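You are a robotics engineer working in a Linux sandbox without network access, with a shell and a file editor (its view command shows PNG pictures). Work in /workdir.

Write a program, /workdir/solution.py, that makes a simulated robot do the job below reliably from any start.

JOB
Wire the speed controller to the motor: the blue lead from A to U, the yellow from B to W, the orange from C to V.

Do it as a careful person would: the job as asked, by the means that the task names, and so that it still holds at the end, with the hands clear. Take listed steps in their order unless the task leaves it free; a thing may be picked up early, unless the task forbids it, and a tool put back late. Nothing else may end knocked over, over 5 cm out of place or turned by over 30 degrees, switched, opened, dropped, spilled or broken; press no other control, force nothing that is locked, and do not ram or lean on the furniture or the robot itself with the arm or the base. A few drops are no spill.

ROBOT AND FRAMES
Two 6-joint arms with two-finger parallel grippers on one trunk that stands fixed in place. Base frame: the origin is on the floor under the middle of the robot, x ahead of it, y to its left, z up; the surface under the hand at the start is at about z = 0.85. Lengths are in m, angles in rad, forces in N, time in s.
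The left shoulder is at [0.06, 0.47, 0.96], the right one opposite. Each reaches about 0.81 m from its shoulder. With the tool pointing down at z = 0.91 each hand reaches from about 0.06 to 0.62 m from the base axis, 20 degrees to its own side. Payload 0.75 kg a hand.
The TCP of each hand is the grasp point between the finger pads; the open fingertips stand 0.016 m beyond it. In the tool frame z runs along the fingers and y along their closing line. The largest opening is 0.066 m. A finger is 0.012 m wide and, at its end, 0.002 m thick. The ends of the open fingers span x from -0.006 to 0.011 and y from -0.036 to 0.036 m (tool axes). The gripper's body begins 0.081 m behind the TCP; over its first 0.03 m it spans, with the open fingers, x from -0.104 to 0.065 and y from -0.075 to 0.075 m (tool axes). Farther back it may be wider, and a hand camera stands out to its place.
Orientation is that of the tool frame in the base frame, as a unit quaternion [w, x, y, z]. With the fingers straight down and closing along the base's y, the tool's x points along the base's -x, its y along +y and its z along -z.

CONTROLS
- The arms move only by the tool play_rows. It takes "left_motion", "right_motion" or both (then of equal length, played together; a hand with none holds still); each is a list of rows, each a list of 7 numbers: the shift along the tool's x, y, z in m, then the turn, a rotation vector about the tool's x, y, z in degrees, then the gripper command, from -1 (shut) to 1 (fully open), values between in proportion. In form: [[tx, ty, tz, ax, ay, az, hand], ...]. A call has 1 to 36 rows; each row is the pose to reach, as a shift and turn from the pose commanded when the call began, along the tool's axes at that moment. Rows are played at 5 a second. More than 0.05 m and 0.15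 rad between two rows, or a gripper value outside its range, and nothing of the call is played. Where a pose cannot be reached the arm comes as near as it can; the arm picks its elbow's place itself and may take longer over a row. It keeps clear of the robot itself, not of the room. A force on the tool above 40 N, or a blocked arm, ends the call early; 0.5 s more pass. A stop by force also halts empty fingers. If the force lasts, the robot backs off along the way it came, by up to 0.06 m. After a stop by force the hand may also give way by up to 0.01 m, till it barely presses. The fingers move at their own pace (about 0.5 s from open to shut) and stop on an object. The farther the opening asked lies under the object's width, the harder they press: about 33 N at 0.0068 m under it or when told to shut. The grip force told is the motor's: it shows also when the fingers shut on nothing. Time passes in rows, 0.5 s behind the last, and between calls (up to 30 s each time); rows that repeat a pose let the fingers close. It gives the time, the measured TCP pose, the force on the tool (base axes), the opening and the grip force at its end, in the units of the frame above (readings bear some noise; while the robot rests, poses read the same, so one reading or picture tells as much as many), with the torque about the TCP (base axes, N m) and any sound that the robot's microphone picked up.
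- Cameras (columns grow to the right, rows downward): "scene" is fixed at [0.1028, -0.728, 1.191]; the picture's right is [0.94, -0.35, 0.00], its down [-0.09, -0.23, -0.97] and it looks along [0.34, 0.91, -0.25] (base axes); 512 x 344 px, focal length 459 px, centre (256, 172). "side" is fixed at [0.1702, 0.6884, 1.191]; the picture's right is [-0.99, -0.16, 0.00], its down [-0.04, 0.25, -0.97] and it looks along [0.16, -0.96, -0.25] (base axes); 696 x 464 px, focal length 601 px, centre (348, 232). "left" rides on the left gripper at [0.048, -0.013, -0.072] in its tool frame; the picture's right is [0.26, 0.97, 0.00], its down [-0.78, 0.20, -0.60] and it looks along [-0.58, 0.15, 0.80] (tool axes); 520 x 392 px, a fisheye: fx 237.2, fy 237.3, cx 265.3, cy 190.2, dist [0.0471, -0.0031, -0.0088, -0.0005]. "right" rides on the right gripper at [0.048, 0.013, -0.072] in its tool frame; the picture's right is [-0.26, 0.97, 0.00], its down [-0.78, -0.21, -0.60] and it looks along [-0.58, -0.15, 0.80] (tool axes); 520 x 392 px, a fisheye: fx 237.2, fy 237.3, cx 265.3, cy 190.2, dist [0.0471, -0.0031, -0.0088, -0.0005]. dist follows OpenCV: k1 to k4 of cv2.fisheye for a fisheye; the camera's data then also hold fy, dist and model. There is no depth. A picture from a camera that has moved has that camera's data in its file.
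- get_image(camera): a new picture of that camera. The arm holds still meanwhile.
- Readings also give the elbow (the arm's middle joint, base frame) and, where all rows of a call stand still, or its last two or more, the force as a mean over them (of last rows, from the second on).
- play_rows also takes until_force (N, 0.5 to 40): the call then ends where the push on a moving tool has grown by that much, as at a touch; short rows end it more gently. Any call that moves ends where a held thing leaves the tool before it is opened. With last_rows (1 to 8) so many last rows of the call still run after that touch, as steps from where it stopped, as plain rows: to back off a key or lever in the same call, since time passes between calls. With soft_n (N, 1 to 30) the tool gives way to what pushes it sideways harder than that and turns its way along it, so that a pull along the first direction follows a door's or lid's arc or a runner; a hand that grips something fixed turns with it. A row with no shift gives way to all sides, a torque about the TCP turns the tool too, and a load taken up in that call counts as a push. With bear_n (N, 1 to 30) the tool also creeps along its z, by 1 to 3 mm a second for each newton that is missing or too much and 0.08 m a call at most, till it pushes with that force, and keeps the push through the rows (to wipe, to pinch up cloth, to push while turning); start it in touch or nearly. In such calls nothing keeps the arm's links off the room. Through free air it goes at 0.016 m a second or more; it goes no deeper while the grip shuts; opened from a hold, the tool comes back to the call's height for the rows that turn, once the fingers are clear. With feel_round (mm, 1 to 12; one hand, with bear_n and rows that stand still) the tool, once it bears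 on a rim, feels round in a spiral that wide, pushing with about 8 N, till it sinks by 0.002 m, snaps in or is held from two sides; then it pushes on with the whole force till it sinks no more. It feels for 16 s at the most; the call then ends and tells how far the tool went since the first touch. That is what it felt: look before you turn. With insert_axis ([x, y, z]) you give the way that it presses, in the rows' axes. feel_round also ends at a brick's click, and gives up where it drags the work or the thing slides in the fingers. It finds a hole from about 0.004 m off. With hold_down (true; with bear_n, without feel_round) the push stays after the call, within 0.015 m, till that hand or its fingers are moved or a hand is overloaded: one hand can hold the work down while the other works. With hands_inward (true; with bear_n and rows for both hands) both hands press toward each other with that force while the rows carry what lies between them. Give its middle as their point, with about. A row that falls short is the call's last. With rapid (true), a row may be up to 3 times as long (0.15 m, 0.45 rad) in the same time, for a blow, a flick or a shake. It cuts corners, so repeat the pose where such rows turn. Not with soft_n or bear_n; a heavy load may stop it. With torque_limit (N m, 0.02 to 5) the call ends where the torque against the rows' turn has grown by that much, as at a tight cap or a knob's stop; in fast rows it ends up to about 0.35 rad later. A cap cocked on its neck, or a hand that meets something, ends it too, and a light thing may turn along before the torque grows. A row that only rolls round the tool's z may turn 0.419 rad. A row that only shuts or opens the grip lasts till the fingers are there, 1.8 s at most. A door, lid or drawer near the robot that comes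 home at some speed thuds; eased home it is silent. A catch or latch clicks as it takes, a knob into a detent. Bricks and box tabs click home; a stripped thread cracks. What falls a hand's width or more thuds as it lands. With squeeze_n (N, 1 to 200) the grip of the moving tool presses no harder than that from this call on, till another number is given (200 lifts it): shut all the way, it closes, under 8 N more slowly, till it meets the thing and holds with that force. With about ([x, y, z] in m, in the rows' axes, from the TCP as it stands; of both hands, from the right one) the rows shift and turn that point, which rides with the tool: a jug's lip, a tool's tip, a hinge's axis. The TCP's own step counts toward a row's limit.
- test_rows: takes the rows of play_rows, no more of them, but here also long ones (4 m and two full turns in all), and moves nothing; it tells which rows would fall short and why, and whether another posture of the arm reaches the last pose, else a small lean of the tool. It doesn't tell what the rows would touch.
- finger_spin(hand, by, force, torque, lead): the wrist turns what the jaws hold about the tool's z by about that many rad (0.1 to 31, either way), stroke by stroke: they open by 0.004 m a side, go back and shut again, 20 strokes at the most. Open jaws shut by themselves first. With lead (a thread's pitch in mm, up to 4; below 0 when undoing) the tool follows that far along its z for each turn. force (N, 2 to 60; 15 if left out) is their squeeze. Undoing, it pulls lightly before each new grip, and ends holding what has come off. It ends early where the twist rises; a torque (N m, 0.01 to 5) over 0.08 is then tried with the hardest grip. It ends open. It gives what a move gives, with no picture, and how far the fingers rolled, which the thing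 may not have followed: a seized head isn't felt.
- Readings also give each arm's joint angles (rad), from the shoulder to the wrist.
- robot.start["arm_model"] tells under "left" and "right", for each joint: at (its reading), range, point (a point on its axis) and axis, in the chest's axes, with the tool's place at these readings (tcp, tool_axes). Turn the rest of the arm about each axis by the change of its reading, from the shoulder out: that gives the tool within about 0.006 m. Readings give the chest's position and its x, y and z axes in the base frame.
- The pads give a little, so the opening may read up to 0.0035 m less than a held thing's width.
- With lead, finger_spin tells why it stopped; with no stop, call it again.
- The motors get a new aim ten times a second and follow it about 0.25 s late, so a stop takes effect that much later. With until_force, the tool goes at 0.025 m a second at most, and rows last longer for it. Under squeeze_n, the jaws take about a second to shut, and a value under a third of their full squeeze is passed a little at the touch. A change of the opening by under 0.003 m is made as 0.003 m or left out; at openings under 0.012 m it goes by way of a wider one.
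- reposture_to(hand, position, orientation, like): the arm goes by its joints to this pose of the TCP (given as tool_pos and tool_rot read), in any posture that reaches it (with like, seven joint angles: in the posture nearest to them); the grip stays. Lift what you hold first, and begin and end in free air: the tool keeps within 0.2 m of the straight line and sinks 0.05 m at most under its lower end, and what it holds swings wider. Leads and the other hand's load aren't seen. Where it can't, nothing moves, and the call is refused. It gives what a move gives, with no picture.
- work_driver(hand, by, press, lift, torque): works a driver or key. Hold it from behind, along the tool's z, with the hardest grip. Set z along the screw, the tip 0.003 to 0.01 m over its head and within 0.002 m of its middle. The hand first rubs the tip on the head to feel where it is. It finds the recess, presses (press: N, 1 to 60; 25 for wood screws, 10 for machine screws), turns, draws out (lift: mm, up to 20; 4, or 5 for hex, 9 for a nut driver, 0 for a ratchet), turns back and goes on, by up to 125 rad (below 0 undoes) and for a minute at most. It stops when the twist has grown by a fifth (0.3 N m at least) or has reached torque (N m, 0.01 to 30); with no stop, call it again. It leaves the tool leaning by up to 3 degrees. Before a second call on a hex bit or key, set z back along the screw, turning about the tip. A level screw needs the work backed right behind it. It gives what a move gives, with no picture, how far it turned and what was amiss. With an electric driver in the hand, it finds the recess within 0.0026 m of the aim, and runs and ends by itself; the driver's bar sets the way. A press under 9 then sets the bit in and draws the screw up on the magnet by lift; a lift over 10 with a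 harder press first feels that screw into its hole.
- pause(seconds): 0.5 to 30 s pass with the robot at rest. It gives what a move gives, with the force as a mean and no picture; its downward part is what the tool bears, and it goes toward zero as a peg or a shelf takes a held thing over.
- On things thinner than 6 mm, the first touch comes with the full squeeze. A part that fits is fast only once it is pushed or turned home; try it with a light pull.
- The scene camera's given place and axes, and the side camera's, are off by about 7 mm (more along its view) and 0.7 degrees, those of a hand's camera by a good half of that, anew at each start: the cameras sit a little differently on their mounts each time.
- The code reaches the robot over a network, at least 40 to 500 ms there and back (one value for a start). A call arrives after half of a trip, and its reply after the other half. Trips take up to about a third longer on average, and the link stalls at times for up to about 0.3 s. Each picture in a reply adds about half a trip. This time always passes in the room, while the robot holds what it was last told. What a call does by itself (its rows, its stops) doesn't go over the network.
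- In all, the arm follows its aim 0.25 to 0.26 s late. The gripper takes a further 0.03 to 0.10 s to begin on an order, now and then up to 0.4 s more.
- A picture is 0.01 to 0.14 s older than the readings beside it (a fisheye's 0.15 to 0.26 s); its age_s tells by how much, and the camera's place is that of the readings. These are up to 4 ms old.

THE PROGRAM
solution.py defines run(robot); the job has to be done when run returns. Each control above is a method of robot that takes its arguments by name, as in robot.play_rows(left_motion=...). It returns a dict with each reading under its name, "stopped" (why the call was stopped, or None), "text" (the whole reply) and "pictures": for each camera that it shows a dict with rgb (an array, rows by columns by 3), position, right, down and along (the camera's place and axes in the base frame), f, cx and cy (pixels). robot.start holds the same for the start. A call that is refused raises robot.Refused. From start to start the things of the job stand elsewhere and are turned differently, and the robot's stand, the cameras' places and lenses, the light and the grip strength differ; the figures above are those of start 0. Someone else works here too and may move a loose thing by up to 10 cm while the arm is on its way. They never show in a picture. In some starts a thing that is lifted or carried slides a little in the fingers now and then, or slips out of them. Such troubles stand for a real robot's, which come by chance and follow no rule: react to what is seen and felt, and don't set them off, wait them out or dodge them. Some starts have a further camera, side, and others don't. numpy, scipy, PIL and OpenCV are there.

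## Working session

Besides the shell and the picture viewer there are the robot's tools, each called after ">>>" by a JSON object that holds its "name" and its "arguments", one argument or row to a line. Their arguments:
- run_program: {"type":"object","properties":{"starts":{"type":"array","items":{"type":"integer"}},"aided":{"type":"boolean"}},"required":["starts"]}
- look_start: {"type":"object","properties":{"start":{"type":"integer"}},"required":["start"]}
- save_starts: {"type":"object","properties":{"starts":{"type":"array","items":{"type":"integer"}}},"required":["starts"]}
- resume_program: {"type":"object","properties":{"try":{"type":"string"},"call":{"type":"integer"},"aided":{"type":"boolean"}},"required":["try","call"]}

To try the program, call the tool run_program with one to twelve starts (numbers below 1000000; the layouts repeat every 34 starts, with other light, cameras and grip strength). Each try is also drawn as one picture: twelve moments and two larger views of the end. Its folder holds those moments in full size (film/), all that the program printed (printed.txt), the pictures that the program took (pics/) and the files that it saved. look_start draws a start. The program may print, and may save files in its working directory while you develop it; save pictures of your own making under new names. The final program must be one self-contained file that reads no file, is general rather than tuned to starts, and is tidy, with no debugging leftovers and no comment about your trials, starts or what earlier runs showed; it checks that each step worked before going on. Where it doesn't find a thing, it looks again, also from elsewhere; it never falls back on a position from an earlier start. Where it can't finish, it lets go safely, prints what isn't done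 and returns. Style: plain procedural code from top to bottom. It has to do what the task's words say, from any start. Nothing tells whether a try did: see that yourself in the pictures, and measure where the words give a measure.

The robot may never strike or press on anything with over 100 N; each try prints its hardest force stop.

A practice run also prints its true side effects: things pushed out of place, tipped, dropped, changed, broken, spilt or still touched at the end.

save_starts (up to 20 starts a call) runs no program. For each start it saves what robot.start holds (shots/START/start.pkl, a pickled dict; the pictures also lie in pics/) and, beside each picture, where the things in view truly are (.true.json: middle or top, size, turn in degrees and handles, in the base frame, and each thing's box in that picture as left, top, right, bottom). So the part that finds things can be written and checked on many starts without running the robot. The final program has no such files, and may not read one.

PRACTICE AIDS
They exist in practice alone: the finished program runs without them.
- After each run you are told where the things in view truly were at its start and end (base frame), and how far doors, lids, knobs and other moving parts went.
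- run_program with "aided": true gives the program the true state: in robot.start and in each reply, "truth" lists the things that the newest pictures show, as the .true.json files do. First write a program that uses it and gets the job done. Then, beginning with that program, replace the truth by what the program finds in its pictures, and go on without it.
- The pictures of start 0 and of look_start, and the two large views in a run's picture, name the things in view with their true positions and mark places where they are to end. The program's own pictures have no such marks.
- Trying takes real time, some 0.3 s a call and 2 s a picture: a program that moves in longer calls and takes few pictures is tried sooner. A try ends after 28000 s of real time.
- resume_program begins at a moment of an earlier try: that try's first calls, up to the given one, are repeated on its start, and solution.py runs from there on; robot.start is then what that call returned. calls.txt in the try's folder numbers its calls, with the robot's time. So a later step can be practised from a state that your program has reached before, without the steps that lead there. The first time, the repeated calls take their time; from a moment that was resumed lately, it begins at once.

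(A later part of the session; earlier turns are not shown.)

```bash
cd /workdir && cat src/d_plugs.py src/e_arms.py
```

```text
# ------------------------------------------------------------------ plugs
# A plug's frame: origin in the middle of the shoulder that meets the socket, x along the pin.

PIN, BODY, RADIUS = 0.015, 0.0242, 0.00625
CONE, CONE_WIDE, CONE_NARROW = 0.0093, 0.0045, 0.0027


def plug_outline(eye):
    """Points of the plug's outline as seen from eye, with the outline's direction and outward side at each."""
    facing, distance = np.arctan2(eye[2], eye[1]), np.hypot(eye[1], eye[2])
    ring = lambda angle: np.array([0, np.cos(facing + angle), np.sin(facing + angle)])
    rows = []
    for side in (-1, 1):
        for x0, r0, x1, r1, count in ((0, RADIUS, -BODY, RADIUS, 12), (-BODY, CONE_WIDE, -BODY - CONE, CONE_NARROW, 4)):
            grazing = ring(side * np.arccos(np.clip((r0 + (r1 - r0) / (x1 - x0) * (eye[0] - x0)) / distance, -1, 1)))
            a, b = x0 * X + r0 * grazing, x1 * X + r1 * grazing
            rows += [(*p, *unit(b - a), *grazing) for p in between(a, b, count, 0.35 if x0 else 0.06, 0.92)]
        for x, outward, angles in ((0, X, (0.1, 0.3, 0.5, 0.7, 0.9, 1.1)), (-BODY, -X, (0.95, 1.15))):
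            for angle in angles:
                angle = side * (np.pi - angle if (eye[0] - x) * outward[0] > 0 else angle)
                rows.append((*(x * X + RADIUS * ring(angle)), *ring(angle + np.pi / 2), *outward))
    return np.split(np.array(rows), 3, 1)


def match_plug(view, colour, plug, reach):
    """Rows that tie the plug's outline to the picture; its colour has to show inside them, in light or in shadow."""
    T = inverse(view["eye"]) @ plug
    contrast, brightness = view["colour"] @ np.float32(CONTRASTS[colour]), view["colour"].max(2)
    near = ramp(-np.linalg.norm(T[:3, 3]), -0.2, -0.12)
    field = contrast / (near * (brightness - 0.6) + 1)
    rows = match_edges(unmasked(view), T, *plug_outline(inverse(T)[:3, 3]), field, reach, 0.035)
    inside = rows[:, 5:7] - 2.5 * rows[:, 3:5]
    return rows[(sample(contrast, inside) > 0.02 + PURITY[colour] * sample(brightness, inside)) | (sample(view[colour], inside) > 0.5)]


def fit_plug(view, colour, guess, prior, x=np.zeros(6)):
    """The plug's pose from its outline, and the share of points that agree."""
    for reach in (6, 4, 2.5, 2):
        rows = match_plug(view, colour, nudged(guess, x), reach)
        residuals = lambda x: misfit(view, inverse(view["eye"]) @ nudged(guess, x), rows) / 0.7
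        x, _ = least_squares(residuals, x, prior, reach / 1.4)
    return nudged(guess, x), (np.abs(residuals(x)) < 1.5).sum() / 48


# Points in and round a plug, each with how much the lead's colour there speaks for it.
PLUG_PATCHES = np.array([(x, y, 0, 1) for x in (-0.003, -0.008, -0.012, -0.016, -0.021) for y in (-0.0035, 0, 0.0035)]
                        + [(x, 0, 0, 2) for x in (-0.027, -0.031, -0.035, -0.039)]
                        + [(x, y, 0, -1) for x in (-0.004, -0.012, -0.02) for y in (-0.011, 0.011)]
                        + [(x, y, 0, -1) for x in (-0.032, -0.038) for y in (-0.0075, 0.0075)]
                        + [(x, y, 0, -1.5) for x in (0.008, 0.012) for y in (-0.003, 0, 0.003)])
LYING = variances(0.004, 0.004, 0.002, 1e-4, 0.04, 0.15)
MAP_CELL, MAP_CORNER, MAP_SHAPE = 0.001, np.array([0.08, -0.45]), (620, 1150)


def plug_scores(view, colour, poses):
    values = patch_values(view, view[colour], inverse(view["eye"]) @ poses, PLUG_PATCHES[:, :3])
    return values @ PLUG_PATCHES[:, 3] / np.maximum(PLUG_PATCHES[:, 3], 0).sum()


def bench_pixels(view, height):
    """For each cell of the bench's map, the pixel that shows the point at this height above it."""
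    cells = np.stack(np.indices(MAP_SHAPE, np.float32), -1) * np.float32(MAP_CELL) + np.float32(MAP_CORNER)
    T = inverse(view["eye"]).astype(np.float32)
    return project(view, cells @ T[:3, :2].T + np.float32(carry(T, (0, 0, BENCH + height)))).astype(np.float32)


def lying_plugs(view, colour):
    """What might be plugs of this colour lying on the bench, as (pose, quality); a clear one has a quality near 1."""
    grid = np.meshgrid(np.arange(-6, 7, 2) / 1000, np.arange(-6, 7, 2) / 1000, np.arange(0, 6.28, 0.13))
    trials = frames(np.insert(np.stack(grid, -1).reshape(-1, 3), [2, 2, 2], 0, 1)) @ frame(BODY / 2 * X)
    shown = cv2.remap(view[colour] * (1 - view["hidden"]), bench_pixels(view, RADIUS), None, cv2.INTER_LINEAR)
    blobs, found = blur(shown, 4.5) - 1.2 * blur(shown, 14), []
    peaks = np.argwhere((blobs == cv2.dilate(blobs, np.ones((21, 21)))) & (blobs > 0.3))
    for peak in sorted(peaks, key=lambda peak: -blobs[tuple(peak)])[:10]:
        poses = frame((*(MAP_CORNER + MAP_CELL * peak), BENCH + RADIUS)) @ trials
        scores = plug_scores(view, colour, poses)
        if scores.max() > 0.5:
            pose, share = fit_plug(view, colour, poses[scores.argmax()], LYING)
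            found.append((pose, share * scores.max() * min(blobs[tuple(peak)] / 0.5, 1)))
    return found


# ------------------------------------------------------------------ arms
# The readings come from the motors, so a Kalman filter tracks what they leave out: for each arm the offsets of the
# joints and of the tool and the joints' slack, and with them the stand's place and heading.

JOINTS = [0, 1, 3, 4, 5, 6]
STIFFNESS = np.array([85.0, 320, 240, 70, 150, 10])
LAG_RISING = np.array([-0.004, 0.003, 0.002, -0.004, -0.006, -0.005])
LAG_FALLING = np.array([0.004, 0.028, 0.018, 0.004, 0.006, 0.005])
SLACK = np.array([0.002, 0.003, 0.003, 0.01, 0.012, 0.01])
ARM_ERRORS = variances([0.01, 0.015, 0.02, 0.04, 0.04, 0.04], [0.003] * 3, [0.025] * 3, SLACK)
FULL_OPENING, MOST_BEND = 0.066, 0.12
HAND_SPHERES = np.array([[0, 0, 0.008, 0.013], [-0.004, 0, -0.015, 0.022], [-0.008, 0, -0.048, 0.036],
                         [-0.012, -0.055, -0.095, 0.027], [-0.012, 0.055, -0.095, 0.027], [-0.01, 0, -0.1, 0.04],
                         [0, 0, -0.15, 0.04], [-0.078, 0, -0.115, 0.033], [0.05, 0, -0.078, 0.022]])


def read_pose(reading, hand):
    w, x, y, z = reading[hand + "_tool_rot"]
    return frame(reading[hand + "_tool_pos"], Rotation.from_quat([x, y, z, w]).as_matrix())


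def new_arm(start, hand, first_state):
    model, pose = start["arm_model"][hand], read_pose(start, hand)
    arm = {"hand": hand, "side": 1 if hand == "left" else -1, "states": first_state + np.arange(18),
           "chest": frame(start["chest position"], Rotation.from_matrix(np.transpose(start["chest axes"])).as_matrix()),
           "rest": frame(model["tcp"], Rotation.from_matrix(np.transpose(model["tool_axes"])).as_matrix()),
           "at": np.array(model["at"])[JOINTS], "range": np.array(model["range"])[JOINTS],
           "points": np.array(model["point"])[JOINTS], "axes": unit(np.array(model["axis"])[JOINTS]),
           "mount": inverse(pose) @ camera_pose(start["pictures"][hand]), "gains": np.ones(3),
           "lags": np.array([LAG_RISING, LAG_FALLING]), "opening": start[hand + "_grip_width"], "asked": FULL_OPENING}
    arm["q"] = read_joints(arm, start)
    arm["aim"] = arm["q"] - arm["lags"].mean(0)
    arm["command"] = kinematics(arm, arm["aim"])[0]
    return arm


def kinematics(arm, q):
    """The tool's pose, its Jacobian and the joints' places."""
    T, points, axes = arm["chest"], np.empty((6, 3)), np.empty((6, 3))
    for j, (point, axis) in enumerate(zip(arm["points"], arm["axes"])):
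        points[j], axes[j] = carry(T, point), T[:3, :3] @ axis
        R = turn(axis * (q[j] - arm["at"][j]))
        T = T @ frame(point - R @ point, R)
    T = T @ arm["rest"]
    return T, np.vstack([np.cross(axes, T[:3, 3] - points).T, axes.T]), points


def inverse_kinematics(arm, goal, q):
    for _ in range(25):
        T, J, _ = kinematics(arm, q)
        error = np.r_[goal[:3, 3] - T[:3, 3], turn_vector(goal[:3, :3] @ T[:3, :3].T)]
        if np.abs(error).max() < 1e-6:
            return q
        step = J.T @ np.linalg.solve(J @ J.T + 1e-6 * np.eye(6), error)
        q = q + step * min(1, 0.5 / np.abs(step).max())
    return None


def tool_pose(cell, arm, q=None, state=None):
    """Where the tool truly is at the joint readings q."""
    errors = (cell["state"] if state is None else state)[arm["states"]]
    return nudged(kinematics(arm, (arm["q"] if q is None else q) + errors[:6] + errors[12:])[0], errors[6:12])


def stand_pose(cell, state=None):
    x, y, angle = (cell["state"] if state is None else state)[:3]
    return frame((x, y, BENCH), turn(angle * Z))


def joints_for(cell, arm, goal, seed=None, margin=1.0):
    """Joint readings that put the tool truly at goal, well inside the arm's reach, or None."""
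    errors = cell["state"][arm["states"]]
    goal = goal @ inverse(nudged(np.eye(4), errors[6:12]))
    if seed is None:
        x, y = goal[:2, 3] - carry(arm["chest"], arm["points"][0])[:2]
        swing, yaw = np.arctan2(y, x), heading(goal) + np.pi
        seed = np.array([-arm["side"] * swing, 0.4, 1.2, 0, 1.5, arm["side"] * (yaw - swing)])
    q = inverse_kinematics(arm, goal, seed)
    if q is None:
        return None
    q = (q - errors[:6] - errors[12:] + np.pi) % (2 * np.pi) - np.pi
    inside = (q > arm["range"][:, 0] + 0.15 * margin).all() and (q < arm["range"][:, 1] - 0.15 * margin).all()
    return q if inside and q[2] > 0.15 + 0.3 * margin and q[4] > 0.15 + 0.2 * margin and abs(q[3]) < 1.9 else None


def hand_axes(yaw, tilt, roll):
    """Fingers down and closing across the heading yaw; tilt swings them forward and roll to the left."""
    return turn(yaw * Z) @ turn(roll * X) @ turn((np.pi - tilt) * Y)


def other_arm(cell, arm):
    return cell["arms"][arm["side"] > 0]


def hand_spheres(cell, arm, q):
    """Centres and radii of balls that cover the hand and the forearm."""
    elbow, wrist = kinematics(arm, q)[2][[2, 4]]
    centres = np.vstack([carry(tool_pose(cell, arm, q), HAND_SPHERES[:, :3]), between(wrist, elbow, 6)])
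    return centres, np.r_[HAND_SPHERES[:, 3], [0.045] * 6]


def gap_between(spheres, others):
    (a, a_radii), (b, b_radii) = spheres, others
    return (np.linalg.norm(a[:, None] - b, axis=2) - a_radii[:, None] - b_radii).min()


def loosen(cell, arm, amount):
    """After a move or a load, less is known of the joints' slack."""
    slack, kept = arm["states"][12:], np.exp(-amount / 0.4)
    cell["state"][slack] *= kept
    cell["covariance"][slack] *= kept
    cell["covariance"][:, slack] *= kept
    cell["covariance"][slack, slack] += (1 - kept ** 2) * SLACK ** 2


def read_joints(arm, reading):
    """The joint readings, refined by the finer reading of the tool's position."""
    q = np.array(reading[arm["hand"] + "_joint angles"])[JOINTS]
    T, J, _ = kinematics(arm, q)
    return q + J[:3].T @ np.linalg.solve(J[:3] @ J[:3].T + 0.005 * np.eye(3), reading[arm["hand"] + "_tool_pos"] - T[:3, 3])


def take_reading(cell, reading):
    """Keeps what a reply tells. A stop leaves both arms commanded to where they are."""
    cell["heard"] += str(reading.get("heard", ""))
    for arm in cell["arms"]:
        q = read_joints(arm, reading)
        loosen(cell, arm, np.abs(q - arm["q"]).max())
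        arm["q"], arm["opening"] = q, reading[arm["hand"] + "_grip_width"]
        arm["load"] = np.r_[reading[arm["hand"] + "_force"], reading[arm["hand"] + "_ft_torque"]]
        if reading["stopped"]:
            arm["aim"], arm["command"] = q, read_pose(reading, arm["hand"])


def play(cell, arm, aims):
    """Commands joint aims, one a row; tells whether all were played."""
    grip = float(np.clip(2 * arm["asked"] / FULL_OPENING - 1, -1, 1))
    for first in range(0, len(aims), 36):
        poses = [kinematics(arm, aim)[0] for aim in aims[first:first + 36]]
        steps = [offset(arm["command"], pose) for pose in poses]
        rows = [[*map(float, step[:3]), *map(float, np.degrees(step[3:])), grip] for step in steps]
        try:
            reading = cell["robot"].play_rows(**{arm["hand"] + "_motion": rows})
        except cell["robot"].Refused:
            return False
        take_reading(cell, reading)
        if reading["stopped"] or "out of reach" in reading["text"]:
            arm["aim"], arm["command"] = arm["q"], read_pose(reading, arm["hand"])
            return False
        arm["aim"], arm["command"] = aims[first + len(poses) - 1], poses[-1]
    return True


def aims_along(arm, path):
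    """Joint aims that take the readings along this path, leading each joint by its friction and sag."""
    aims, last, aim = [], arm["q"], arm["aim"]
    for q in path:
        moving = np.abs(q - last) > 0.0004
        goal = np.where(moving, q - np.where(q > last, *arm["lags"]), aim)
        change = np.abs(offset(kinematics(arm, aim)[0], kinematics(arm, goal)[0]))
        count = int(max(np.linalg.norm(change[:3]) / 0.045, np.linalg.norm(change[3:]) / 0.135)) + 1
        aims += list(between(aim, goal, count + 1)[1:])
        last, aim = np.where(moving, q, last), goal
    return aims


def path_to(cell, arm, start, goal, pace):
    """Joint readings from start to goal, with the tool on a straight line, easing in and out."""
    a, b = tool_pose(cell, arm, start), tool_pose(cell, arm, goal)
    length = max(np.linalg.norm(b[:3, 3] - a[:3, 3]) / pace, np.abs(goal - start).max() / (4 * pace))
    path = []
    for share in np.sin(np.linspace(0, np.pi / 2, int(1.3 * length) + 2)[1:-1]) ** 1.5:
        q = start + share * (goal - start)
        straight = frame(a[:3, 3] + share * (b[:3, 3] - a[:3, 3]), tool_pose(cell, arm, q)[:3, :3])
        better = joints_for(cell, arm, straight, q, margin=0)
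        path.append(q if better is None else better)
    return path + [goal]


def move(cell, arm, *goals, pace=0.03, free=True):
    """Takes the tool through these poses; tells whether it went all the way. Free moves teach the joints' lags."""
    path, before = [arm["q"]], arm["q"]
    for goal in goals:
        q = joints_for(cell, arm, goal, margin=0)
        if q is None:
            return False
        path += path_to(cell, arm, path[-1], q, pace)
    aims = aims_along(arm, path[1:])
    if not play(cell, arm, aims + aims[-1:]):
        return False
    last_leg = path[-1] - path[max(0, len(path) - 3)]
    for j in np.flatnonzero((np.abs(last_leg) > 0.001) & free):
        way = int(last_leg[j] < 0)
        surprise = np.clip(arm["q"][j] - arm["aim"][j] - arm["lags"][way, j], -0.012, 0.012)
        arm["lags"][way, j] += 0.45 * surprise
        arm["lags"][1 - way, j] += 0.15 * surprise * (abs(arm["q"][j] - before[j]) > 0.02)
    return True


def set_opening(cell, arm, opening):
    arm["asked"] = opening
    play(cell, arm, [arm["aim"]] * 3)


def reposture(cell, arm, goal):
    """A free move by the joints, after which the commanded pose is known again; tells whether it was made."""
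    aim = joints_for(cell, arm, goal) - arm["lags"].mean(0)
    command = kinematics(arm, aim)[0]
    x, y, z, w = map(float, Rotation.from_matrix(command[:3, :3]).as_quat())
    like = [float(angle) for angle in np.insert(aim, 2, 0)]
    try:
        reading = cell["robot"].reposture_to(hand=arm["hand"], position=command[:3, 3].tolist(),
                                             orientation=[w, x, y, z], like=like)
    except cell["robot"].Refused:
        return False
    arm["aim"], arm["command"] = aim, command
    take_reading(cell, reading)
    return True


def lean(cell, arm, force, path=None):
    """Bends the soft joints so that the fingertips push with this force, at rest or along a path of close readings.

    The joints' friction is led along the path, or else along the force."""
    path = np.array([arm["q"]] if path is None else path)
    T, J, _ = kinematics(arm, path[0])
    bend = np.clip(J.T @ np.r_[force, np.cross(0.016 * T[:3, 2], force)] / STIFFNESS, -MOST_BEND, MOST_BEND)
    steps, giving = np.diff([arm["q"], *path], axis=0), np.linalg.solve(J, np.r_[unit(force), 0, 0, 0])
    rising = np.where(np.abs(steps) > 0.0004, steps > 0, np.clip(0.5 + giving, 0, 1))
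    aims = path + bend - rising * arm["lags"][0] - (1 - rising) * arm["lags"][1]
    aims = np.clip(aims, arm["range"][:, 0] + 0.1, arm["range"][:, 1] - 0.1)
    way = offset(arm["command"], kinematics(arm, aims[0])[0])
    count = int(max(np.linalg.norm(way[:3]) / 0.01, np.linalg.norm(way[3:]) / 0.1)) + 2
    loosen(cell, arm, 0.15)
    return play(cell, arm, [*between(arm["aim"], aims[0], count)[1:-1], *aims, aims[-1]])


def glide(cell, arm, force, goals):
    """Takes the tool through these close poses, one a row, while it pushes with this force."""
    path = [joints_for(cell, arm, goal, arm["q"], margin=0) for goal in goals]
    return all(q is not None for q in path) and lean(cell, arm, force, path)


def within_reach(cell, arm, pose):
    """This pose, drawn toward the arm's shoulder as far as it takes to reach it."""
    inward = unit((carry(arm["chest"], arm["points"][0]) - pose[:3, 3]) * (1, 1, 0))
    for distance in np.arange(0, 0.2, 0.01):
        if joints_for(cell, arm, shifted(pose, distance * inward), margin=0.4) is not None:
            return shifted(pose, distance * inward)
    return pose
```

```bash
cd /workdir && cat src/f_looking.py src/g_planning.py
```

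```text
# ------------------------------------------------------------------ looking

WALL_TINT, BRISK, GOOD_FIT = np.array([1.04, 1, 0.92]), 0.043, 0.68


def take_picture(cell, arm):
    view = prepare(cell["robot"].get_image(camera=arm["hand"])["pictures"][arm["hand"]], arm["gains"])
    view["opening"], view["eye"] = arm["opening"], tool_pose(cell, arm) @ arm["mount"]
    view["hidden"] = hand_mask(view, arm["mount"], arm["opening"])
    return view


def calibrate_camera(cell, arm):
    """Shows the fingers against the wall, to learn the camera's seat on the hand and its colour cast."""
    best = 0.4, arm["mount"], arm["gains"]
    for across, tilt in ((0.2, 1.15), (0.3, 1.05), (0.15, 1.25)):
        if best[0] < 0.75 and reposture(cell, arm, frame((0.38, arm["side"] * across, BENCH + 0.28), hand_axes(0, tilt, 0))):
            views = []
            for opening in (0.014, FULL_OPENING):
                set_opening(cell, arm, opening)
                views.append(unmasked(take_picture(cell, arm)))
            mount, agreement = fit_mount(views, arm["mount"])
            wall = np.median(views[-1]["colour"][230:320, 225:295].reshape(-1, 3), 0)
            if agreement > best[0]:
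                best = agreement, mount, np.clip(wall[1] / wall * WALL_TINT, 0.75, 1.35)
    _, arm["mount"], arm["gains"] = best


def seen_stand(cell, arm, state):
    return inverse(tool_pose(cell, arm, state=state) @ arm["mount"]) @ stand_pose(cell, state)


def register(cell, arm, view):
    """Fits the stand in this view and, if it is there, updates the filter; gives the share of points that fit, or 0."""
    state, covariance = cell["state"], cell["covariance"]
    guess = seen_stand(cell, arm, state)
    H = slopes(lambda s: offset(guess, seen_stand(cell, arm, s)), state)
    prior = H @ covariance @ H.T + variances([1e-4] * 6)
    start = np.zeros(6)
    if np.sqrt(np.trace(prior[:3, :3])) > 0.008:
        start, _ = search(lambda x, smooth: stand_scores(view, guess @ frames(x), smooth), prior, (4000, 2000, 1500, 1000, 800))
    x, posterior, agreeing, possible = fit_stand(view, guess, 2 * prior, start, cell["plugged"])
    view["share"], view["possible"], view["surprise"] = agreeing / max(possible, 1), possible, x @ np.linalg.solve(prior + posterior, x)
    enough = max(20, 0.55 * possible) if start.any() else max(8, 0.45 * possible)
    if agreeing < enough or x @ np.linalg.solve(prior + posterior, x) > 60:
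        return 0
    gain = covariance @ H.T @ np.linalg.inv(prior)
    for _ in range(3):
        state = state + gain @ (x - offset(guess, seen_stand(cell, arm, state)))
    kept = prior @ np.linalg.inv(prior + posterior) @ posterior
    cell["state"], cell["covariance"] = state, covariance - gain @ (prior - kept) @ gain.T
    return agreeing / max(possible, agreeing)


def unsettle_stand(cell, shift, angle):
    cell["covariance"][:3, :3] += variances(shift, shift, angle)


def belief(cell):
    """A copy of the cell whose filter can be changed on trial."""
    return dict(cell, state=cell["state"].copy(), covariance=cell["covariance"].copy())


def search_stand(cell, arm, view):
    """Looks for the stand all over the bench in this view; gives what register gives."""
    grid = np.meshgrid(np.arange(0.25, 0.68, 0.008), np.arange(-0.3, 0.36, 0.008), np.arange(-0.6, 0.61, 0.1))
    grid = np.stack(grid, -1).reshape(-1, 3)
    poses = frames(np.insert(grid, [2, 2, 2], [BENCH, 0, 0], 1))
    scores = np.hstack([stand_scores(view, inverse(view["eye"]) @ part, 3) for part in np.array_split(poses, 12)])
    cell["state"][:3] = grid[scores.argmax()]
    cell["covariance"][:3], cell["covariance"][:, :3] = 0, 0
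    unsettle_stand(cell, 0.015, 0.08)
    return register(cell, arm, view) if scores.max() > 0.15 else 0


def look(cell, arm, wary=False):
    """A picture from this hand, with the camera's true pose as far as the stand in it tells.

    A wary look also tries whether the stand fits better somewhere else, as it may have been moved."""
    view, moved = take_picture(cell, arm), belief(cell)
    view["fit"] = register(cell, arm, view)
    fit = search_stand(moved, arm, view) if wary and view["fit"] < 0.93 else 0
    if fit > view["fit"] + 0.06:
        view["fit"], cell["state"], cell["covariance"] = fit, moved["state"], moved["covariance"]
    view["eye"] = tool_pose(cell, arm) @ arm["mount"]
    return view


def rise(cell, arm, height=0.16):
    """Takes the tool straight up to this height over the bench, if it is lower; so high, no cord stays on the fingers."""
    tool = tool_pose(cell, arm)
    if tool[2, 3] < BENCH + height - 0.015:
        move(cell, arm, within_reach(cell, arm, shifted(tool, (BENCH + height - tool[2, 3]) * Z)), pace=0.025, free=False)


def stand_aside(cell, arm):
    rest = frame((0.31, arm["side"] * 0.33, BENCH + 0.22), hand_axes(0, 0.1, 0))
    if apart(tool_pose(cell, arm), rest) > 0.03:
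        rise(cell, arm)
        move(cell, arm, rest, pace=BRISK)


def look_from(cell, arm, pose):
    """A look from this pose with the fingers wide open."""
    rise(cell, arm)
    arm["asked"] = FULL_OPENING
    move(cell, arm, within_reach(cell, arm, pose), pace=BRISK)
    return look(cell, arm, wary=True)


def look_closely(cell, arm):
    """Tells whether this hand sees the stand well from close by."""
    stand_aside(cell, other_arm(cell, arm))
    close = frame((-0.06, arm["side"] * 0.06, 0.12), hand_axes(0, 0.42, -arm["side"] * 0.3))
    return look_from(cell, arm, stand_pose(cell) @ close)["fit"] > 0.55


def find_stand(cell):
    """Searches for the stand from several places and confirms it from close by with each hand."""
    for (ahead, across), arm in product(((0.34, 0.05), (0.42, 0.1), (0.27, 0.0)), cell["arms"]):
        kept = belief(cell)
        stand_aside(cell, other_arm(cell, arm))
        rise(cell, arm)
        arm["asked"] = FULL_OPENING
        outlook = frame((ahead, arm["side"] * across, BENCH + 0.23), hand_axes(0, 0.25, -arm["side"] * 0.25))
        move(cell, arm, outlook, pace=BRISK)
        if search_stand(cell, arm, take_picture(cell, arm)) and all(
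                look_closely(cell, hand) for hand in (arm, other_arm(cell, arm))):
            return True
        cell["state"], cell["covariance"] = kept["state"], kept["covariance"]
    return False


def new_cell(robot):
    arms = [new_arm(robot.start, "left", 3), new_arm(robot.start, "right", 21)]
    covariance = np.zeros((39, 39))
    covariance[3:21, 3:21], covariance[21:, 21:] = ARM_ERRORS, ARM_ERRORS
    return {"robot": robot, "arms": arms, "state": np.zeros(39), "covariance": covariance, "plugged": {},
            "heard": "", "misses": 0}


# ------------------------------------------------------------------ choosing grips and places

GRIP_BEHIND, CORD_BEHIND, TILTS = 0.014, 0.045, (0.26, 0.44)
STAND_MIDDLE, STAND_HALF = np.array([0.031, 0, 0.03]), np.array([0.033, 0.155, 0.037])
PLUG_HALF = np.array([0.017, 0.012, 0.006])
CORD, ARCH_MARGIN = 0.245, 0.014
HOVER, APPROACH, OVER_SOCKET = 0.07, 0.028, 0.04


def level(pose):
    return frame(pose[:3, 3], turn(heading(pose) * Z))


def inserter(cell, name):
    return cell["arms"][name in "UVW"]


def open_sockets(cell, colour):
    return [name for name in LEADS[colour] if name not in cell["plugged"]]


def grip_on(tilt, roll=0.0, behind=GRIP_BEHIND):
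    """The tool in the frame of a lying plug, with the fingertips down on the bench."""
    depth = (TIP_BACK[0] * np.sin(tilt) + TIP_BACK[2] * np.cos(tilt) - 0.006) / np.cos(tilt)
    return frame(-behind * X, hand_axes(0, tilt, roll)) @ frame(-depth * Z)


def in_socket(cell, name, gap):
    """A plug's pose in line with a socket, with its shoulder this far from the face."""
    return stand_pose(cell) @ frame(SOCKETS[name] - gap * X)


def at_socket(cell, name, gap, held, roll):
    return in_socket(cell, name, gap) @ frame(rotation=turn(roll * X)) @ inverse(held)


def on_top(cell, spot, height):
    """The tool pose with the shut fingertips this high over a spot (y, yaw, tilt, roll) on the stand."""
    return stand_pose(cell) @ frame((0.011, spot[0], TOP + height), hand_axes(*spot[1:])) @ frame(-TIP_BACK)


def room_at_stand(cell, tool, spheres=HAND_SPHERES):
    """The hand's least distance from the stand and the plugs in it."""
    centres = carry(inverse(stand_pose(cell)) @ tool, spheres[:, :3])
    boxes = [(STAND_MIDDLE, STAND_HALF)] + [(SOCKETS[name] - PLUG_HALF[0] * X, PLUG_HALF) for name in cell["plugged"]]
    return min((np.linalg.norm(np.maximum(np.abs(centres - middle) - half, 0), axis=1) - spheres[:, 3]).min()
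               for middle, half in boxes)


def under_leads(cell, points):
    """Whether each point lies inside the arch that a finished lead makes before the stand, or close to it."""
    x, y, _ = np.moveaxis(carry(inverse(stand_pose(cell)), points), -1, 0)
    inside = np.zeros(x.shape, bool)
    for colour, names in LEADS.items():
        if not open_sockets(cell, colour):
            left, right = (SOCKETS[name][1] for name in names)
            across = np.abs(2 * y - left - right) / (left - right + 2 * ARCH_MARGIN)
            out = np.maximum(-x - BODY - CONE, 0) / (0.38 * np.sqrt(CORD ** 2 - (left - right) ** 2) + ARCH_MARGIN)
            inside |= across ** 2.5 + out ** 2.5 < 1
    return inside


def way_out(cell, points, direction):
    """How far these points have to go in this direction to be clear of the finished leads."""
    distances = np.arange(0, 0.13, 0.004)
    return distances[under_leads(cell, points + distances[:, None, None] * direction).any(1).argmin()]


def run_up(cell, plug, behind=GRIP_BEHIND):
    """How far behind their place at a lying plug the fingers have to come down, so as not to land inside an arch."""
    fingers = carry(level(plug), [(0.008 - behind, y, 0) for y in (-0.016, 0.016)])
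    return way_out(cell, fingers, -level(plug)[:3, 0])


def reaches(cell, arm, tool, margin):
    """Whether the arm reaches this pose and the one from which it comes down on it."""
    return all(joints_for(cell, arm, shifted(tool, height * Z), margin=margin) is not None for height in (HOVER, 0))


def choose_grip(cell, arm, plug, tilts, behind=GRIP_BEHIND):
    """The (tilt, roll, behind) at which this arm can take a lying plug, or None."""
    for roll, tilt in product((0, 0.17, -0.17, 0.33, -0.33), tilts):
        tool = level(plug) @ grip_on(tilt, roll, behind)
        if room_at_stand(cell, tool) > 0.002 and reaches(cell, arm, tool, 0.7):
            return tilt, roll, behind
    return None


def plan_insertion(cell, name):
    """The grip's tilt, the roll at the socket and the spot where the other hand holds the stand, or None."""
    arm = inserter(cell, name)
    helper, side = other_arm(cell, arm), arm["side"]
    beside = any(0 < side * (SOCKETS[other][1] - SOCKETS[name][1]) < 0.04 for other in cell["plugged"])
    pushes, holds = [], []
    for tilt, roll in product(TILTS, (0.1, 0.22, 0.35) if beside else (0.1, 0.22, 0.35, 0.5)):
        tools = [shifted(at_socket(cell, name, gap, inverse(grip_on(tilt)), -side * roll), height * Z)
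                 for gap, height in ((0, 0), (APPROACH, OVER_SOCKET))]
        joints = [joints_for(cell, arm, tool) for tool in tools]
        if all(q is not None for q in joints):
            spheres = [np.concatenate(part) for part in zip(*[hand_spheres(cell, arm, q) for q in joints])]
            pushes.append((0.06 * (tilt - TILTS[0]) + 0.015 * roll, tilt, -side * roll, spheres))
    for y, yaw, tilt, roll in product((0.04, -0.04, -0.085), (0, 0.45, 0.87, 1.3), (0.26, 0.44, 0.6), (0, 0.26, 0.5)):
        spot = (side * y, side * yaw, tilt, side * roll)
        joints = [joints_for(cell, helper, on_top(cell, spot, height)) for height in (0, 0.05)]
        if all(q is not None for q in joints) and room_at_stand(cell, on_top(cell, spot, 0), HAND_SPHERES[3:]) > 0.008:
            holds.append((0.15 * (0.04 - y) + 0.01 * (tilt + roll), spot, hand_spheres(cell, helper, joints[0])))
    plans = [(push_cost + hold_cost - min(gap, 0.025), (tilt, roll, spot))
             for (push_cost, tilt, roll, pushing), (hold_cost, spot, holding) in product(pushes, holds)
             for gap in [gap_between(pushing, holding)] if gap > 0.008]
    return min(plans)[1] if plans else None


def crowding(views, colour, poses):
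    """How much of the bench round each of these plug poses the other leads cover."""
    around = np.array([(x, y, 0) for x in np.arange(-0.05, 0.02, 0.004) for y in np.arange(-0.028, 0.03, 0.004)])
    weights = np.exp(-(around[:, 1] / 0.02) ** 2) * np.where(around[:, 0] < -0.03, 0.4, 1)
    fields = [np.maximum.reduce([view[other] for other in LEADS if other != colour]) for view in views]
    shown = [patch_values(view, field, inverse(view["eye"]) @ poses, around) for view, field in zip(views, fields)]
    return np.max(shown, 0) @ weights / weights.sum()


def choose_place(cell, views, colour, name, plug, partner, arm, grip):
    """A free place where arm can lay a plug for the socket's own hand, within the cord's span of its partner."""
    grid = np.meshgrid(np.arange(-0.135, -0.06, 0.01), np.arange(-0.22, 0.22, 0.01), np.arange(-0.6, 0.61, 0.3))
    grid = np.stack(grid, -1).reshape(-1, 3)
    poses, taker = stand_pose(cell) @ frames(np.insert(grid, [2, 2, 2], [RADIUS, 0, 0], 1)), inserter(cell, name)
    cost = 6 * crowding(views, colour, poses) + 0.03 * np.abs(grid[:, 2])
    cost += 0.3 * np.linalg.norm(poses[:, :2, 3] - plug[:2, 3], axis=1)
    cost += 5 * under_leads(cell, (poses @ [0.008, 0, 0, 1])[:, :3])
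    other_name = LEADS[colour].replace(name, "")
    cost += 10 * np.maximum(0.04 - taker["side"] * (grid[:, 1] - SOCKETS[other_name][1]), 0)
    if partner is not None:
        too_far = np.maximum(np.linalg.norm(poses[:, :2, 3] - partner[:2, 3], axis=1) - SPAN, 0)
        cost += too_far * (200 if other_name in cell["plugged"] else 2)
    for margin in (1.6, 1.0):
        for k in np.argsort(cost + 10 * (taker["side"] * poses[:, 1, 3] < -0.15))[:500]:
            taking = poses[k] @ grip_on(TILTS[0], -0.17 * taker["side"])
            if reaches(cell, arm, poses[k] @ grip_on(*grip), 0.7) and reaches(cell, taker, taking, margin):
                return poses[k]
    return None
```

```bash
cd /workdir && cat src/h_handling.py src/i_wiring.py
```

```text
# ------------------------------------------------------------------ taking and laying plugs

# A held plug may slide along itself and pitch about the pads, but hardly move otherwise.
PIVOT = np.eye(6) + GRIP_BEHIND * np.block([[np.zeros((3, 3)), np.cross(X, np.eye(3)).T * -1], [np.zeros((3, 6))]])
HELD = PIVOT @ variances(0.004, 0.0004, 0.00015, 1e-4, 0.015, 0.006) @ PIVOT.T
PICK_OPENING, RELEASE_OPENING, PIN_RISE, LEAD_IN = 0.026, 0.021, 0.04, 0.01
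FOREMOST = np.array([(-0.028, 0, 0.023), (-0.008, -0.016, 0.01), (-0.008, 0.016, 0.01)])


def refind_plug(view, colour, guess, spread):
    """A lying plug's pose near where it is thought to be, or None."""
    score = lambda x, smooth: plug_scores(view, colour, guess @ frames(x))
    x, best = search(score, variances(spread, spread, 1e-4, 1e-4, 1e-4, 20 * spread), (1500, 500, 300))
    pose, share = fit_plug(view, colour, shifted(nudged(guess, x), (BENCH + RADIUS - guess[2, 3]) * Z / 2), LYING)
    return pose if best > 0.35 and share > 0.33 and best + share > 0.85 else None


def grips_plug(arm):
    return arm["asked"] == 0 and 0.0085 < arm["opening"] < 0.0135


def see_held(cell, arm, colour, view):
    """Updates the held plug's pose in the tool frame from this view; tells whether it is held well."""
    tool = tool_pose(cell, arm)
    pose, share = fit_plug(view, colour, tool @ arm["taken"], HELD, offset(arm["taken"], arm["held"]))
    arm["held"] = inverse(tool) @ pose
    return share > 0.3 and grips_plug(arm)


def tip_height(cell, arm):
    """How high the lower fingertip is over the bench."""
    return min(carry(tool_pose(cell, arm), finger_points(TIP_BACK, side, arm["opening"]))[2] for side in (-1, 1)) - BENCH


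def straddle(cell, arm, colour, plug, grip):
    """Brings the open fingers astride a lying plug, sliding in from behind, under any finished lead that arches over it.

    Gives the plug's pose as last seen, or None if the fingers aren't in place."""
    grasp = lambda height, back=0.0: shifted(level(plug) @ frame(fix - back * X) @ grip_on(*grip), height * Z)
    miss = lambda: offset(level(plug), tool_pose(cell, arm) @ inverse(grip_on(*grip)))
    stand_aside(cell, other_arm(cell, arm))
    arm["asked"], back, fix = PICK_OPENING, max(run_up(cell, plug, grip[2]), LEAD_IN), np.zeros(3)
    for height, spread in ((HOVER, 0.012), (0.016, 0.004)):
        if not move(cell, arm, grasp(height, back)):
            return None
        seen = refind_plug(look(cell, arm), colour, plug, spread)
        if seen is None and height == HOVER:
            return None
        plug = plug if seen is None else seen
    for leeway in np.array([1, 1.3, 1.4, 1.5]) * (1 if grip[2] == GRIP_BEHIND else 2):
        down = min(0, BENCH + RADIUS - plug[2, 3]) - 0.004
        if not move(cell, arm, grasp(0.007, back), grasp(0.005), grasp(down), pace=0.008, free=False):
            return None
        fix, back = fix - miss()[:3] * (0.7, 0.7, 0), LEAD_IN
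        view = look(cell, arm)
        seen = refind_plug(view, colour, plug, 0.003)
        if seen is not None:
            # The fingertips stand on the bench, which tells how far from the camera the plug truly lies.
            middle = carry(seen, -GRIP_BEHIND * X)
            ray = middle - view["eye"][:3, 3]
            plug = shifted(seen, ray / ray[2] * (BENCH + tip_height(cell, arm) + RADIUS - middle[2]))
        if (np.abs(miss()[[0, 1, 5]]) < leeway * np.array([0.0025, 0.004, 0.12])).all():
            return plug
        move(cell, arm, shifted(tool_pose(cell, arm), 0.008 * Z), pace=0.008, free=False)
    return None


def close_on(cell, arm, plug):
    """Shuts the fingers, which centre the plug and turn it into line, and keeps its pose in the tool frame.

    Once it is lifted, its pin points up a little."""
    set_opening(cell, arm, 0)
    held = inverse(tool_pose(cell, arm)) @ plug
    along, middle = turn(-PIN_RISE * Y) @ unit(held[:3, 0] * (1, 0, 1)), carry(held, -GRIP_BEHIND * X)
    middle -= held[:3, 1] * middle[1] / held[1, 1]
    arm["taken"] = arm["held"] = frame(middle + GRIP_BEHIND * along, np.array([along, Y, np.cross(along, Y)]).T)


def withdraw(cell, arm):
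    """Backs out from under the finished leads before rising, so that no cord rides up on the fingers or the pin."""
    tool, back = tool_pose(cell, arm), -stand_pose(cell)[:3, 0]
    distance = way_out(cell, carry(tool, FOREMOST), back)
    arm["lifted_at"] = shifted(tool, distance * back)
    low = [shifted(arm["lifted_at"], 0.003 * Z)] if distance else []
    move(cell, arm, *low, shifted(arm["lifted_at"], HOVER * Z), pace=0.015)


def let_go(cell, arm):
    set_opening(cell, arm, RELEASE_OPENING)
    rise(cell, arm)


def set_down(cell, arm, place):
    """Carries what the fingers hold over the leads to this tool pose, round the stand's end if need be, and lets go."""
    rise(cell, arm, place[2, 3] + HOVER - BENCH)
    carry_to(cell, arm, shifted(place, HOVER * Z))
    move(cell, arm, shifted(place, -0.001 * Z), pace=0.012, free=False)
    let_go(cell, arm)


def put_back(cell, arm):
    """Ends a try that went wrong: whatever the fingers still hold is set down where it was lifted."""
    if arm["asked"] == 0 and arm["opening"] > 0.002:
        set_down(cell, arm, arm["lifted_at"])
    else:
        let_go(cell, arm)


def carry_to(cell, arm, goal):
    """Carries the held plug to a tool pose, round the stand's end if it was lying beside it."""
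    stand, tool = stand_pose(cell), tool_pose(cell, arm)
    x, y, _ = carry(inverse(stand) @ tool @ arm["held"], PIN * X)
    beside = [shifted(tool, -(x + 0.04) * stand[:3, 0])] if x > -0.01 and abs(y) > OUTER else []
    return move(cell, arm, *beside, goal, pace=0.02)


def pick(cell, arm, colour, plug, grip):
    """Takes a lying plug by its body and lifts it; tells whether it is held. If not, the hand ends empty."""
    plug = straddle(cell, arm, colour, plug, grip)
    if plug is not None:
        close_on(cell, arm, plug)
        if not grips_plug(arm):
            set_opening(cell, arm, PICK_OPENING)
    withdraw(cell, arm)
    held = grips_plug(arm) and see_held(cell, arm, colour, look(cell, arm))
    cell["misses"] = 0 if held else cell["misses"] + 1
    if not held:
        put_back(cell, arm)
    return held


def draw_out(cell, colour, plug):
    """Drags a plug back by its cord, away from whatever hinders the fingers; tells whether a hand could try."""
    back = -level(plug)[:3, 0]
    shift = max(way_out(cell, plug[None, :3, 3], back), 0.035) * back
    if carry(inverse(stand_pose(cell)), plug[:3, 3] + shift)[0] < -0.16:
        return False
    for arm in sorted(cell["arms"], key=lambda arm: -arm["side"] * plug[1, 3]):
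        grip = choose_grip(cell, arm, plug, TILTS, CORD_BEHIND)
        if grip:
            if straddle(cell, arm, colour, plug, grip) is not None:
                set_opening(cell, arm, 0)
                move(cell, arm, shifted(tool_pose(cell, arm), shift + 0.003 * Z), pace=0.012, free=False)
                set_opening(cell, arm, PICK_OPENING)
            withdraw(cell, arm)
            cell["misses"] = 0
            return True
    return False


# ------------------------------------------------------------------ plugging in

SWEEP_HEIGHTS = (-0.001, -0.0032, 0.0012, -0.001, -0.0052, 0.0032)
FORCES, HOLDING = (9, 13, 17, 21, 25, 28), np.array([-6, 0, -26])


def press_stand(cell, helper, spot):
    """Holds the stand down with the other hand's fingertips; tells whether they bear on it."""
    helper["asked"] = 0
    aloof = shifted(on_top(cell, spot, 0.04), -0.07 * on_top(cell, spot, 0)[:3, 2])
    if not move(cell, helper, aloof, pace=BRISK) or not move(cell, helper, on_top(cell, spot, 0.025)):
        return False
    look(cell, helper)
    move(cell, helper, on_top(cell, spot, 0.012), on_top(cell, spot, -0.003), pace=0.01, free=False)
    lean(cell, helper, stand_pose(cell)[:3, :3] @ HOLDING)
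    unsettle_stand(cell, 0.0005, 0.004)
    return helper["load"][2] > 15


def release_stand(cell, helper, spot):
    if apart(tool_pose(cell, helper), on_top(cell, spot, 0)) < 0.05:
        if helper["load"][2] > 10:
            lean(cell, helper, np.zeros(3))
        tool = tool_pose(cell, helper)
        move(cell, helper, shifted(tool, 0.04 * Z - 0.07 * tool[:3, 2]), free=False)


def pin_offset(cell, arm, name):
    """Where the held pin's tip is from the socket's mouth, in the stand's axes."""
    return carry(inverse(in_socket(cell, name, 0)) @ tool_pose(cell, arm) @ arm["held"], PIN * X)


def enter(cell, arm, colour, name, roll, height):
    """Draws the pin's tip across the socket with a light push, so that it drops in.

    Tells whether it did, or None if the plug was lost."""
    def goal(depth, aside):
        shift = stand_pose(cell)[:3, :3] @ (0, -arm["side"] * aside, height)
        return shifted(at_socket(cell, name, PIN - depth, arm["held"], roll), shift)
    near = move(cell, arm, goal(PIN - APPROACH, -0.004), goal(-0.004, -0.004), pace=0.008)
    if not near or not see_held(cell, arm, colour, look(cell, arm)):
        return None
    glide(cell, arm, 4 * stand_pose(cell)[:3, 0], [goal(0, aside) for aside in np.linspace(-0.0045, 0.0055, 14)])
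    if not see_held(cell, arm, colour, look(cell, arm)):
        return None
    tip = pin_offset(cell, arm, name)
    if -arm["side"] * tip[1] - 2 * tip[0] < 0.002:
        return True
    # The tip bears on the face, which tells how far from the camera the plug truly is.
    ray = carry(arm["held"], PIN * X) - arm["mount"][:3, 3]
    fix = -0.7 * np.clip(tip[0], -0.005, 0.005) * ray / (ray @ arm["held"][:3, 0])
    arm["taken"], arm["held"] = shifted(arm["taken"], fix), shifted(arm["held"], fix)
    return False


def back_off(cell, arm, name):
    """Draws the pin straight back until its tip is clear of the face."""
    lean(cell, arm, np.zeros(3))
    distance = max(pin_offset(cell, arm, name)[0] + 0.009, 0.002)
    move(cell, arm, shifted(tool_pose(cell, arm), -distance * stand_pose(cell)[:3, 0]), pace=0.008, free=False)


def push_home(cell, arm, name, roll, least_travel):
    """Rocks the plug about its pin, so that it can't jam, and pushes ever harder; tells whether it snapped in.

    A pin that hasn't gone in by least_travel under a moderate push is not in the socket."""
    helper, angles = other_arm(cell, arm), np.linspace(0, 2 * np.pi, 15)
    holding, depth = tool_pose(cell, helper), pin_offset(cell, arm, name)[0]
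    rocking = [frame(rotation=turn((0, 0.055 * np.sin(angle), 0.02 * np.sin(2 * angle)))) for angle in angles]
    for force in FORCES:
        stuck = force > FORCES[1] and pin_offset(cell, arm, name)[0] - depth < least_travel
        if "snap" in cell["heard"] or stuck or apart(holding, tool_pose(cell, helper)) > 0.008:
            break
        axes = (stand_pose(cell) @ frame(rotation=turn(roll * X)))[:3, :3]
        pivot = arm["held"] @ frame(0.011 * X)
        centre = frame((tool_pose(cell, arm) @ pivot)[:3, 3], axes)
        if not glide(cell, arm, force * axes[:, 0], [centre @ rock @ inverse(pivot) for rock in rocking]):
            break
    lean(cell, arm, 2 * stand_pose(cell)[:3, 0])
    unsettle_stand(cell, 0.002, 0.015)
    return "snap" in cell["heard"]


def seat(cell, arm, colour, name, roll, spot):
    """Seeks the socket at one height after another and pushes the plug home; tells whether it snapped in."""
    for height in SWEEP_HEIGHTS:
        cell["heard"] = ""
        entered = enter(cell, arm, colour, name, roll, height)
        if entered and push_home(cell, arm, name, roll, 0.004) or "snap" in cell["heard"]:
            return True
        back_off(cell, arm, name)
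        slipped_off = apart(tool_pose(cell, other_arm(cell, arm)), on_top(cell, spot, 0)) > 0.012
        if entered is None or slipped_off or entered and not see_held(cell, arm, colour, look(cell, arm)):
            break
    return False


def insert(cell, arm, colour, name, roll, spot):
    """Brings the held plug down before its socket, over the other leads, and seats it. The hands end empty."""
    helper = other_arm(cell, arm)
    over = lambda: shifted(at_socket(cell, name, APPROACH, arm["held"], roll), OVER_SOCKET * Z)
    if carry_to(cell, arm, over()):
        view = look(cell, arm, wary=True)
        ready = view["fit"] and see_held(cell, arm, colour, view) and apart(tool_pose(cell, arm), over()) < 0.022
        if ready and press_stand(cell, helper, spot) and seat(cell, arm, colour, name, roll, spot):
            cell["plugged"][name] = colour
            set_opening(cell, arm, RELEASE_OPENING)
    release_stand(cell, helper, spot)
    put_back(cell, arm)


def reseat(cell, name, colour, gap, plan):
    """Takes hold of a plug that sticks in its socket without being seated, and pushes it home."""
    arm, (tilt, roll, spot) = inserter(cell, name), plan
    helper = other_arm(cell, arm)
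    grasp = lambda height: shifted(at_socket(cell, name, gap, inverse(grip_on(tilt)), roll), height * Z)
    stand_aside(cell, helper)
    arm["asked"], cell["heard"] = RELEASE_OPENING, ""
    if move(cell, arm, grasp(OVER_SOCKET)) and look(cell, arm)["fit"] and press_stand(cell, helper, spot):
        for height in (0.016, 0):
            move(cell, arm, grasp(height + 0.006), grasp(height), pace=0.008)
            look(cell, arm)
        close_on(cell, arm, in_socket(cell, name, gap))
        if grips_plug(arm) and push_home(cell, arm, name, roll, -1):
            cell["plugged"][name] = colour
        set_opening(cell, arm, RELEASE_OPENING)
    release_stand(cell, helper, spot)
    rise(cell, arm)


# ------------------------------------------------------------------ wiring

# Where a hand looks down from, in the stand's frame; the later places serve when a plug isn't found.
OUTLOOKS = ((-0.115, 0.11, 0.26), (-0.17, 0.115, 0.19), (-0.06, 0.24, 0.24))
SEATED = variances(0.004, 0.0005, 0.0005, 1e-4, 0.02, 0.02)
DEEPEST_RUN_UP, TRIES = 0.04, 10


def look_down(cell, outlook):
    """The views of both hands from this place on their own sides."""
    arms = sorted(cell["arms"], key=lambda arm: arm["side"] * (tool_pose(cell, arm)[1, 3] - stand_pose(cell)[1, 3]))
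    poses = [frame(np.multiply(outlook, (1, arm["side"], 1)), hand_axes(-0.12 * arm["side"], 0, -0.15 * arm["side"]))
             for arm in arms]
    return [look_from(cell, arm, stand_pose(cell) @ pose) for arm, pose in zip(arms, poses)]


def survey(cell):
    """Views of the stand and the bench before it, or None if the stand isn't found."""
    for _ in range(2):
        unsettle_stand(cell, 0.001, 0.005)
        views = look_down(cell, OUTLOOKS[0])
        if all(view["fit"] > GOOD_FIT for view in views):
            return views
        if not find_stand(cell):
            break
    return None


def seat_gap(cell, views, colour, name):
    """How far a plug of this colour stands out of this socket: inf if there is none, nan if the views don't tell."""
    poses = np.array([in_socket(cell, name, gap) for gap in np.arange(0, 0.012, 0.001)])
    covered = lambda view: sample(view["hidden"], project(view, carry(inverse(view["eye"]) @ poses[0], PLUG_PATCHES[:, :3])), 1)
    views = [view for view in views if covered(view).mean() < 0.25]
    if not views:
        return np.nan
    scores = np.min([plug_scores(view, colour, poses) for view in views], 0)
    if scores.max() < 0.2:
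        return np.inf
    nearest = min(views, key=lambda view: apart(view["eye"], poses[0]))
    pose, share = fit_plug(nearest, colour, poses[scores.argmax()], SEATED)
    return -offset(poses[0], pose)[0] if scores.max() > 0.55 and share > 0.6 else np.nan


def check_sockets(cell, views):
    """Corrects what is believed of the sockets by what the views show; gives the gaps of plugs that stick out."""
    sticking = {}
    for colour, names in LEADS.items():
        for name in names:
            gap = seat_gap(cell, views, colour, name)
            if gap > 0.0032:
                cell["plugged"].pop(name, None)
            elif gap < 0.002:
                cell["plugged"][name] = colour
            if name not in cell["plugged"] and np.isfinite(gap):
                sticking[name] = gap
    return sticking


def loose_plugs(cell, views, colour, least):
    """The lead's plugs that lie on the bench, seen with at least this quality, from left to right."""
    found, to_stand = [], inverse(stand_pose(cell))
    for view in views:
        pixel = lambda pose: project(view, carry(inverse(view["eye"]) @ pose, -BODY / 2 * X))
        seated = [pixel(in_socket(cell, name, 0)) for name in LEADS[colour] if name in cell["plugged"]]
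        for plug, quality in lying_plugs(view, colour):
            x, y, _ = carry(to_stand, plug[:3, 3])
            on_bench = -0.28 < x < (0 if abs(y) < 0.15 else 0.18) and -0.36 < y < 0.45
            if quality > least and on_bench and all(np.linalg.norm(pixel(plug) - other) > 10 for other in seated):
                found.append((quality - 0.5 * apart(view["eye"], plug), plug))
    plugs = []
    for _, plug in sorted(found, key=lambda item: -item[0]):
        if all(np.linalg.norm(carry(plug, -BODY / 2 * X) - carry(other, -BODY / 2 * X)) > 0.012 for other in plugs):
            plugs.append(plug)
    return sorted(plugs[:len(open_sockets(cell, colour))], key=lambda plug: -(to_stand @ plug)[1, 3])


def find_plugs(cell, views, colour):
    """The lead's loose plugs; looks from other places too until all of them are seen clearly."""
    for outlook in OUTLOOKS[1:]:
        plugs = loose_plugs(cell, views, colour, 0.7)
        if len(plugs) == len(open_sockets(cell, colour)):
            return plugs
        views += look_down(cell, outlook)
    return loose_plugs(cell, views, colour, 0.4)


def relay(cell, views, colour, name, plug, partner):
    """Lays a plug where the hand that serves its socket can take it; tells whether either hand could try."""
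    for arm in (other_arm(cell, inserter(cell, name)), inserter(cell, name)):
        grip = choose_grip(cell, arm, plug, TILTS + (0.05,))
        place = grip and choose_place(cell, views, colour, name, plug, partner, arm, grip)
        if place is not None:
            if pick(cell, arm, colour, plug, grip):
                set_down(cell, arm, place @ grip_on(*grip))
            return True
    return False


def upset(cell, name, partner):
    """How far a plug that goes to this socket would drag its loose partner along or pass it by."""
    socket = in_socket(cell, name, 0.02)
    passing = 0.02 + inserter(cell, name)["side"] * (inverse(socket) @ partner)[1, 3]
    return max(apart(socket, partner) - SPAN, 3 * passing)


def next_step(cell, views, colour):
    """Does the next thing that this lead's loose plugs need; tells whether there was anything that could be tried."""
    names, plugs = open_sockets(cell, colour), find_plugs(cell, views, colour)
    if len(plugs) == 1:
        names = [min(names, key=lambda name: apart(in_socket(cell, name, 0), plugs[0]))]
    ends = {name: in_socket(cell, name, 0) for name in cell["plugged"]} | dict(zip(names, plugs))
    partner = lambda name: ends.get(LEADS[colour].replace(name, ""))
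    if any(run_up(cell, plug) > DEEPEST_RUN_UP and draw_out(cell, colour, plug) for plug in plugs):
        return True
    ready, misplaced = {}, []
    for name, plug in zip(names, plugs):
        plan = plan_insertion(cell, name)
        grip = plan and choose_grip(cell, inserter(cell, name), plug, plan[:1])
        if grip:
            ready[name] = grip, plan
        elif plan:
            misplaced.append(name)
    if len(ready) == 2 and min(upset(cell, name, partner(name)) for name in ready) > 0.03:
        misplaced.append(max(names, key=lambda name: apart(in_socket(cell, name, 0), ends[name])))
    for name in misplaced:
        if cell["misses"] > 1 and draw_out(cell, colour, ends[name]):
            return True
        if relay(cell, views, colour, name, ends[name], partner(name)) or name not in ready and draw_out(cell, colour, ends[name]):
            return True
    if not ready:
        return False
    trouble = lambda name: max(upset(cell, name, partner(name)), 0) + 0.3 * run_up(cell, partner(name))
    name = min(ready, key=trouble) if len(ready) == 2 else next(iter(ready))
    arm, (grip, plan) = inserter(cell, name), ready[name]
    if not (cell["misses"] > 1 and draw_out(cell, colour, ends[name])) and pick(cell, arm, colour, ends[name], grip):
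        insert(cell, arm, colour, name, *plan[1:])
    return True


def wire(cell):
    """Works on the leads in their order, with a fresh look before every step, until all are in or out of tries."""
    tries = dict.fromkeys(LEADS, TRIES)
    while (views := survey(cell)) is not None:
        sticking = check_sockets(cell, views)
        colour = next((colour for colour in LEADS if open_sockets(cell, colour) and tries[colour] > 0), None)
        if colour is None:
            return True
        tries[colour] -= 1
        name = next((name for name in LEADS[colour] if name in sticking), None)
        plan = name and plan_insertion(cell, name)
        if plan:
            reseat(cell, name, colour, sticking[name], plan)
        elif not next_step(cell, views, colour):
            tries[colour] -= TRIES // 2
    return False


def run(robot):
    cell = new_cell(robot)
    for arm in cell["arms"]:
        calibrate_camera(cell, arm)
    if not (find_stand(cell) and wire(cell)):
        print("The test stand can't be found.")
    for arm in cell["arms"]:
        stand_aside(cell, arm)
    missing = [f"{colour} in {name}" for colour in LEADS for name in open_sockets(cell, colour)]
    print("Not done: " + ", ".join(missing) if missing else "All three leads are plugged in.")
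```

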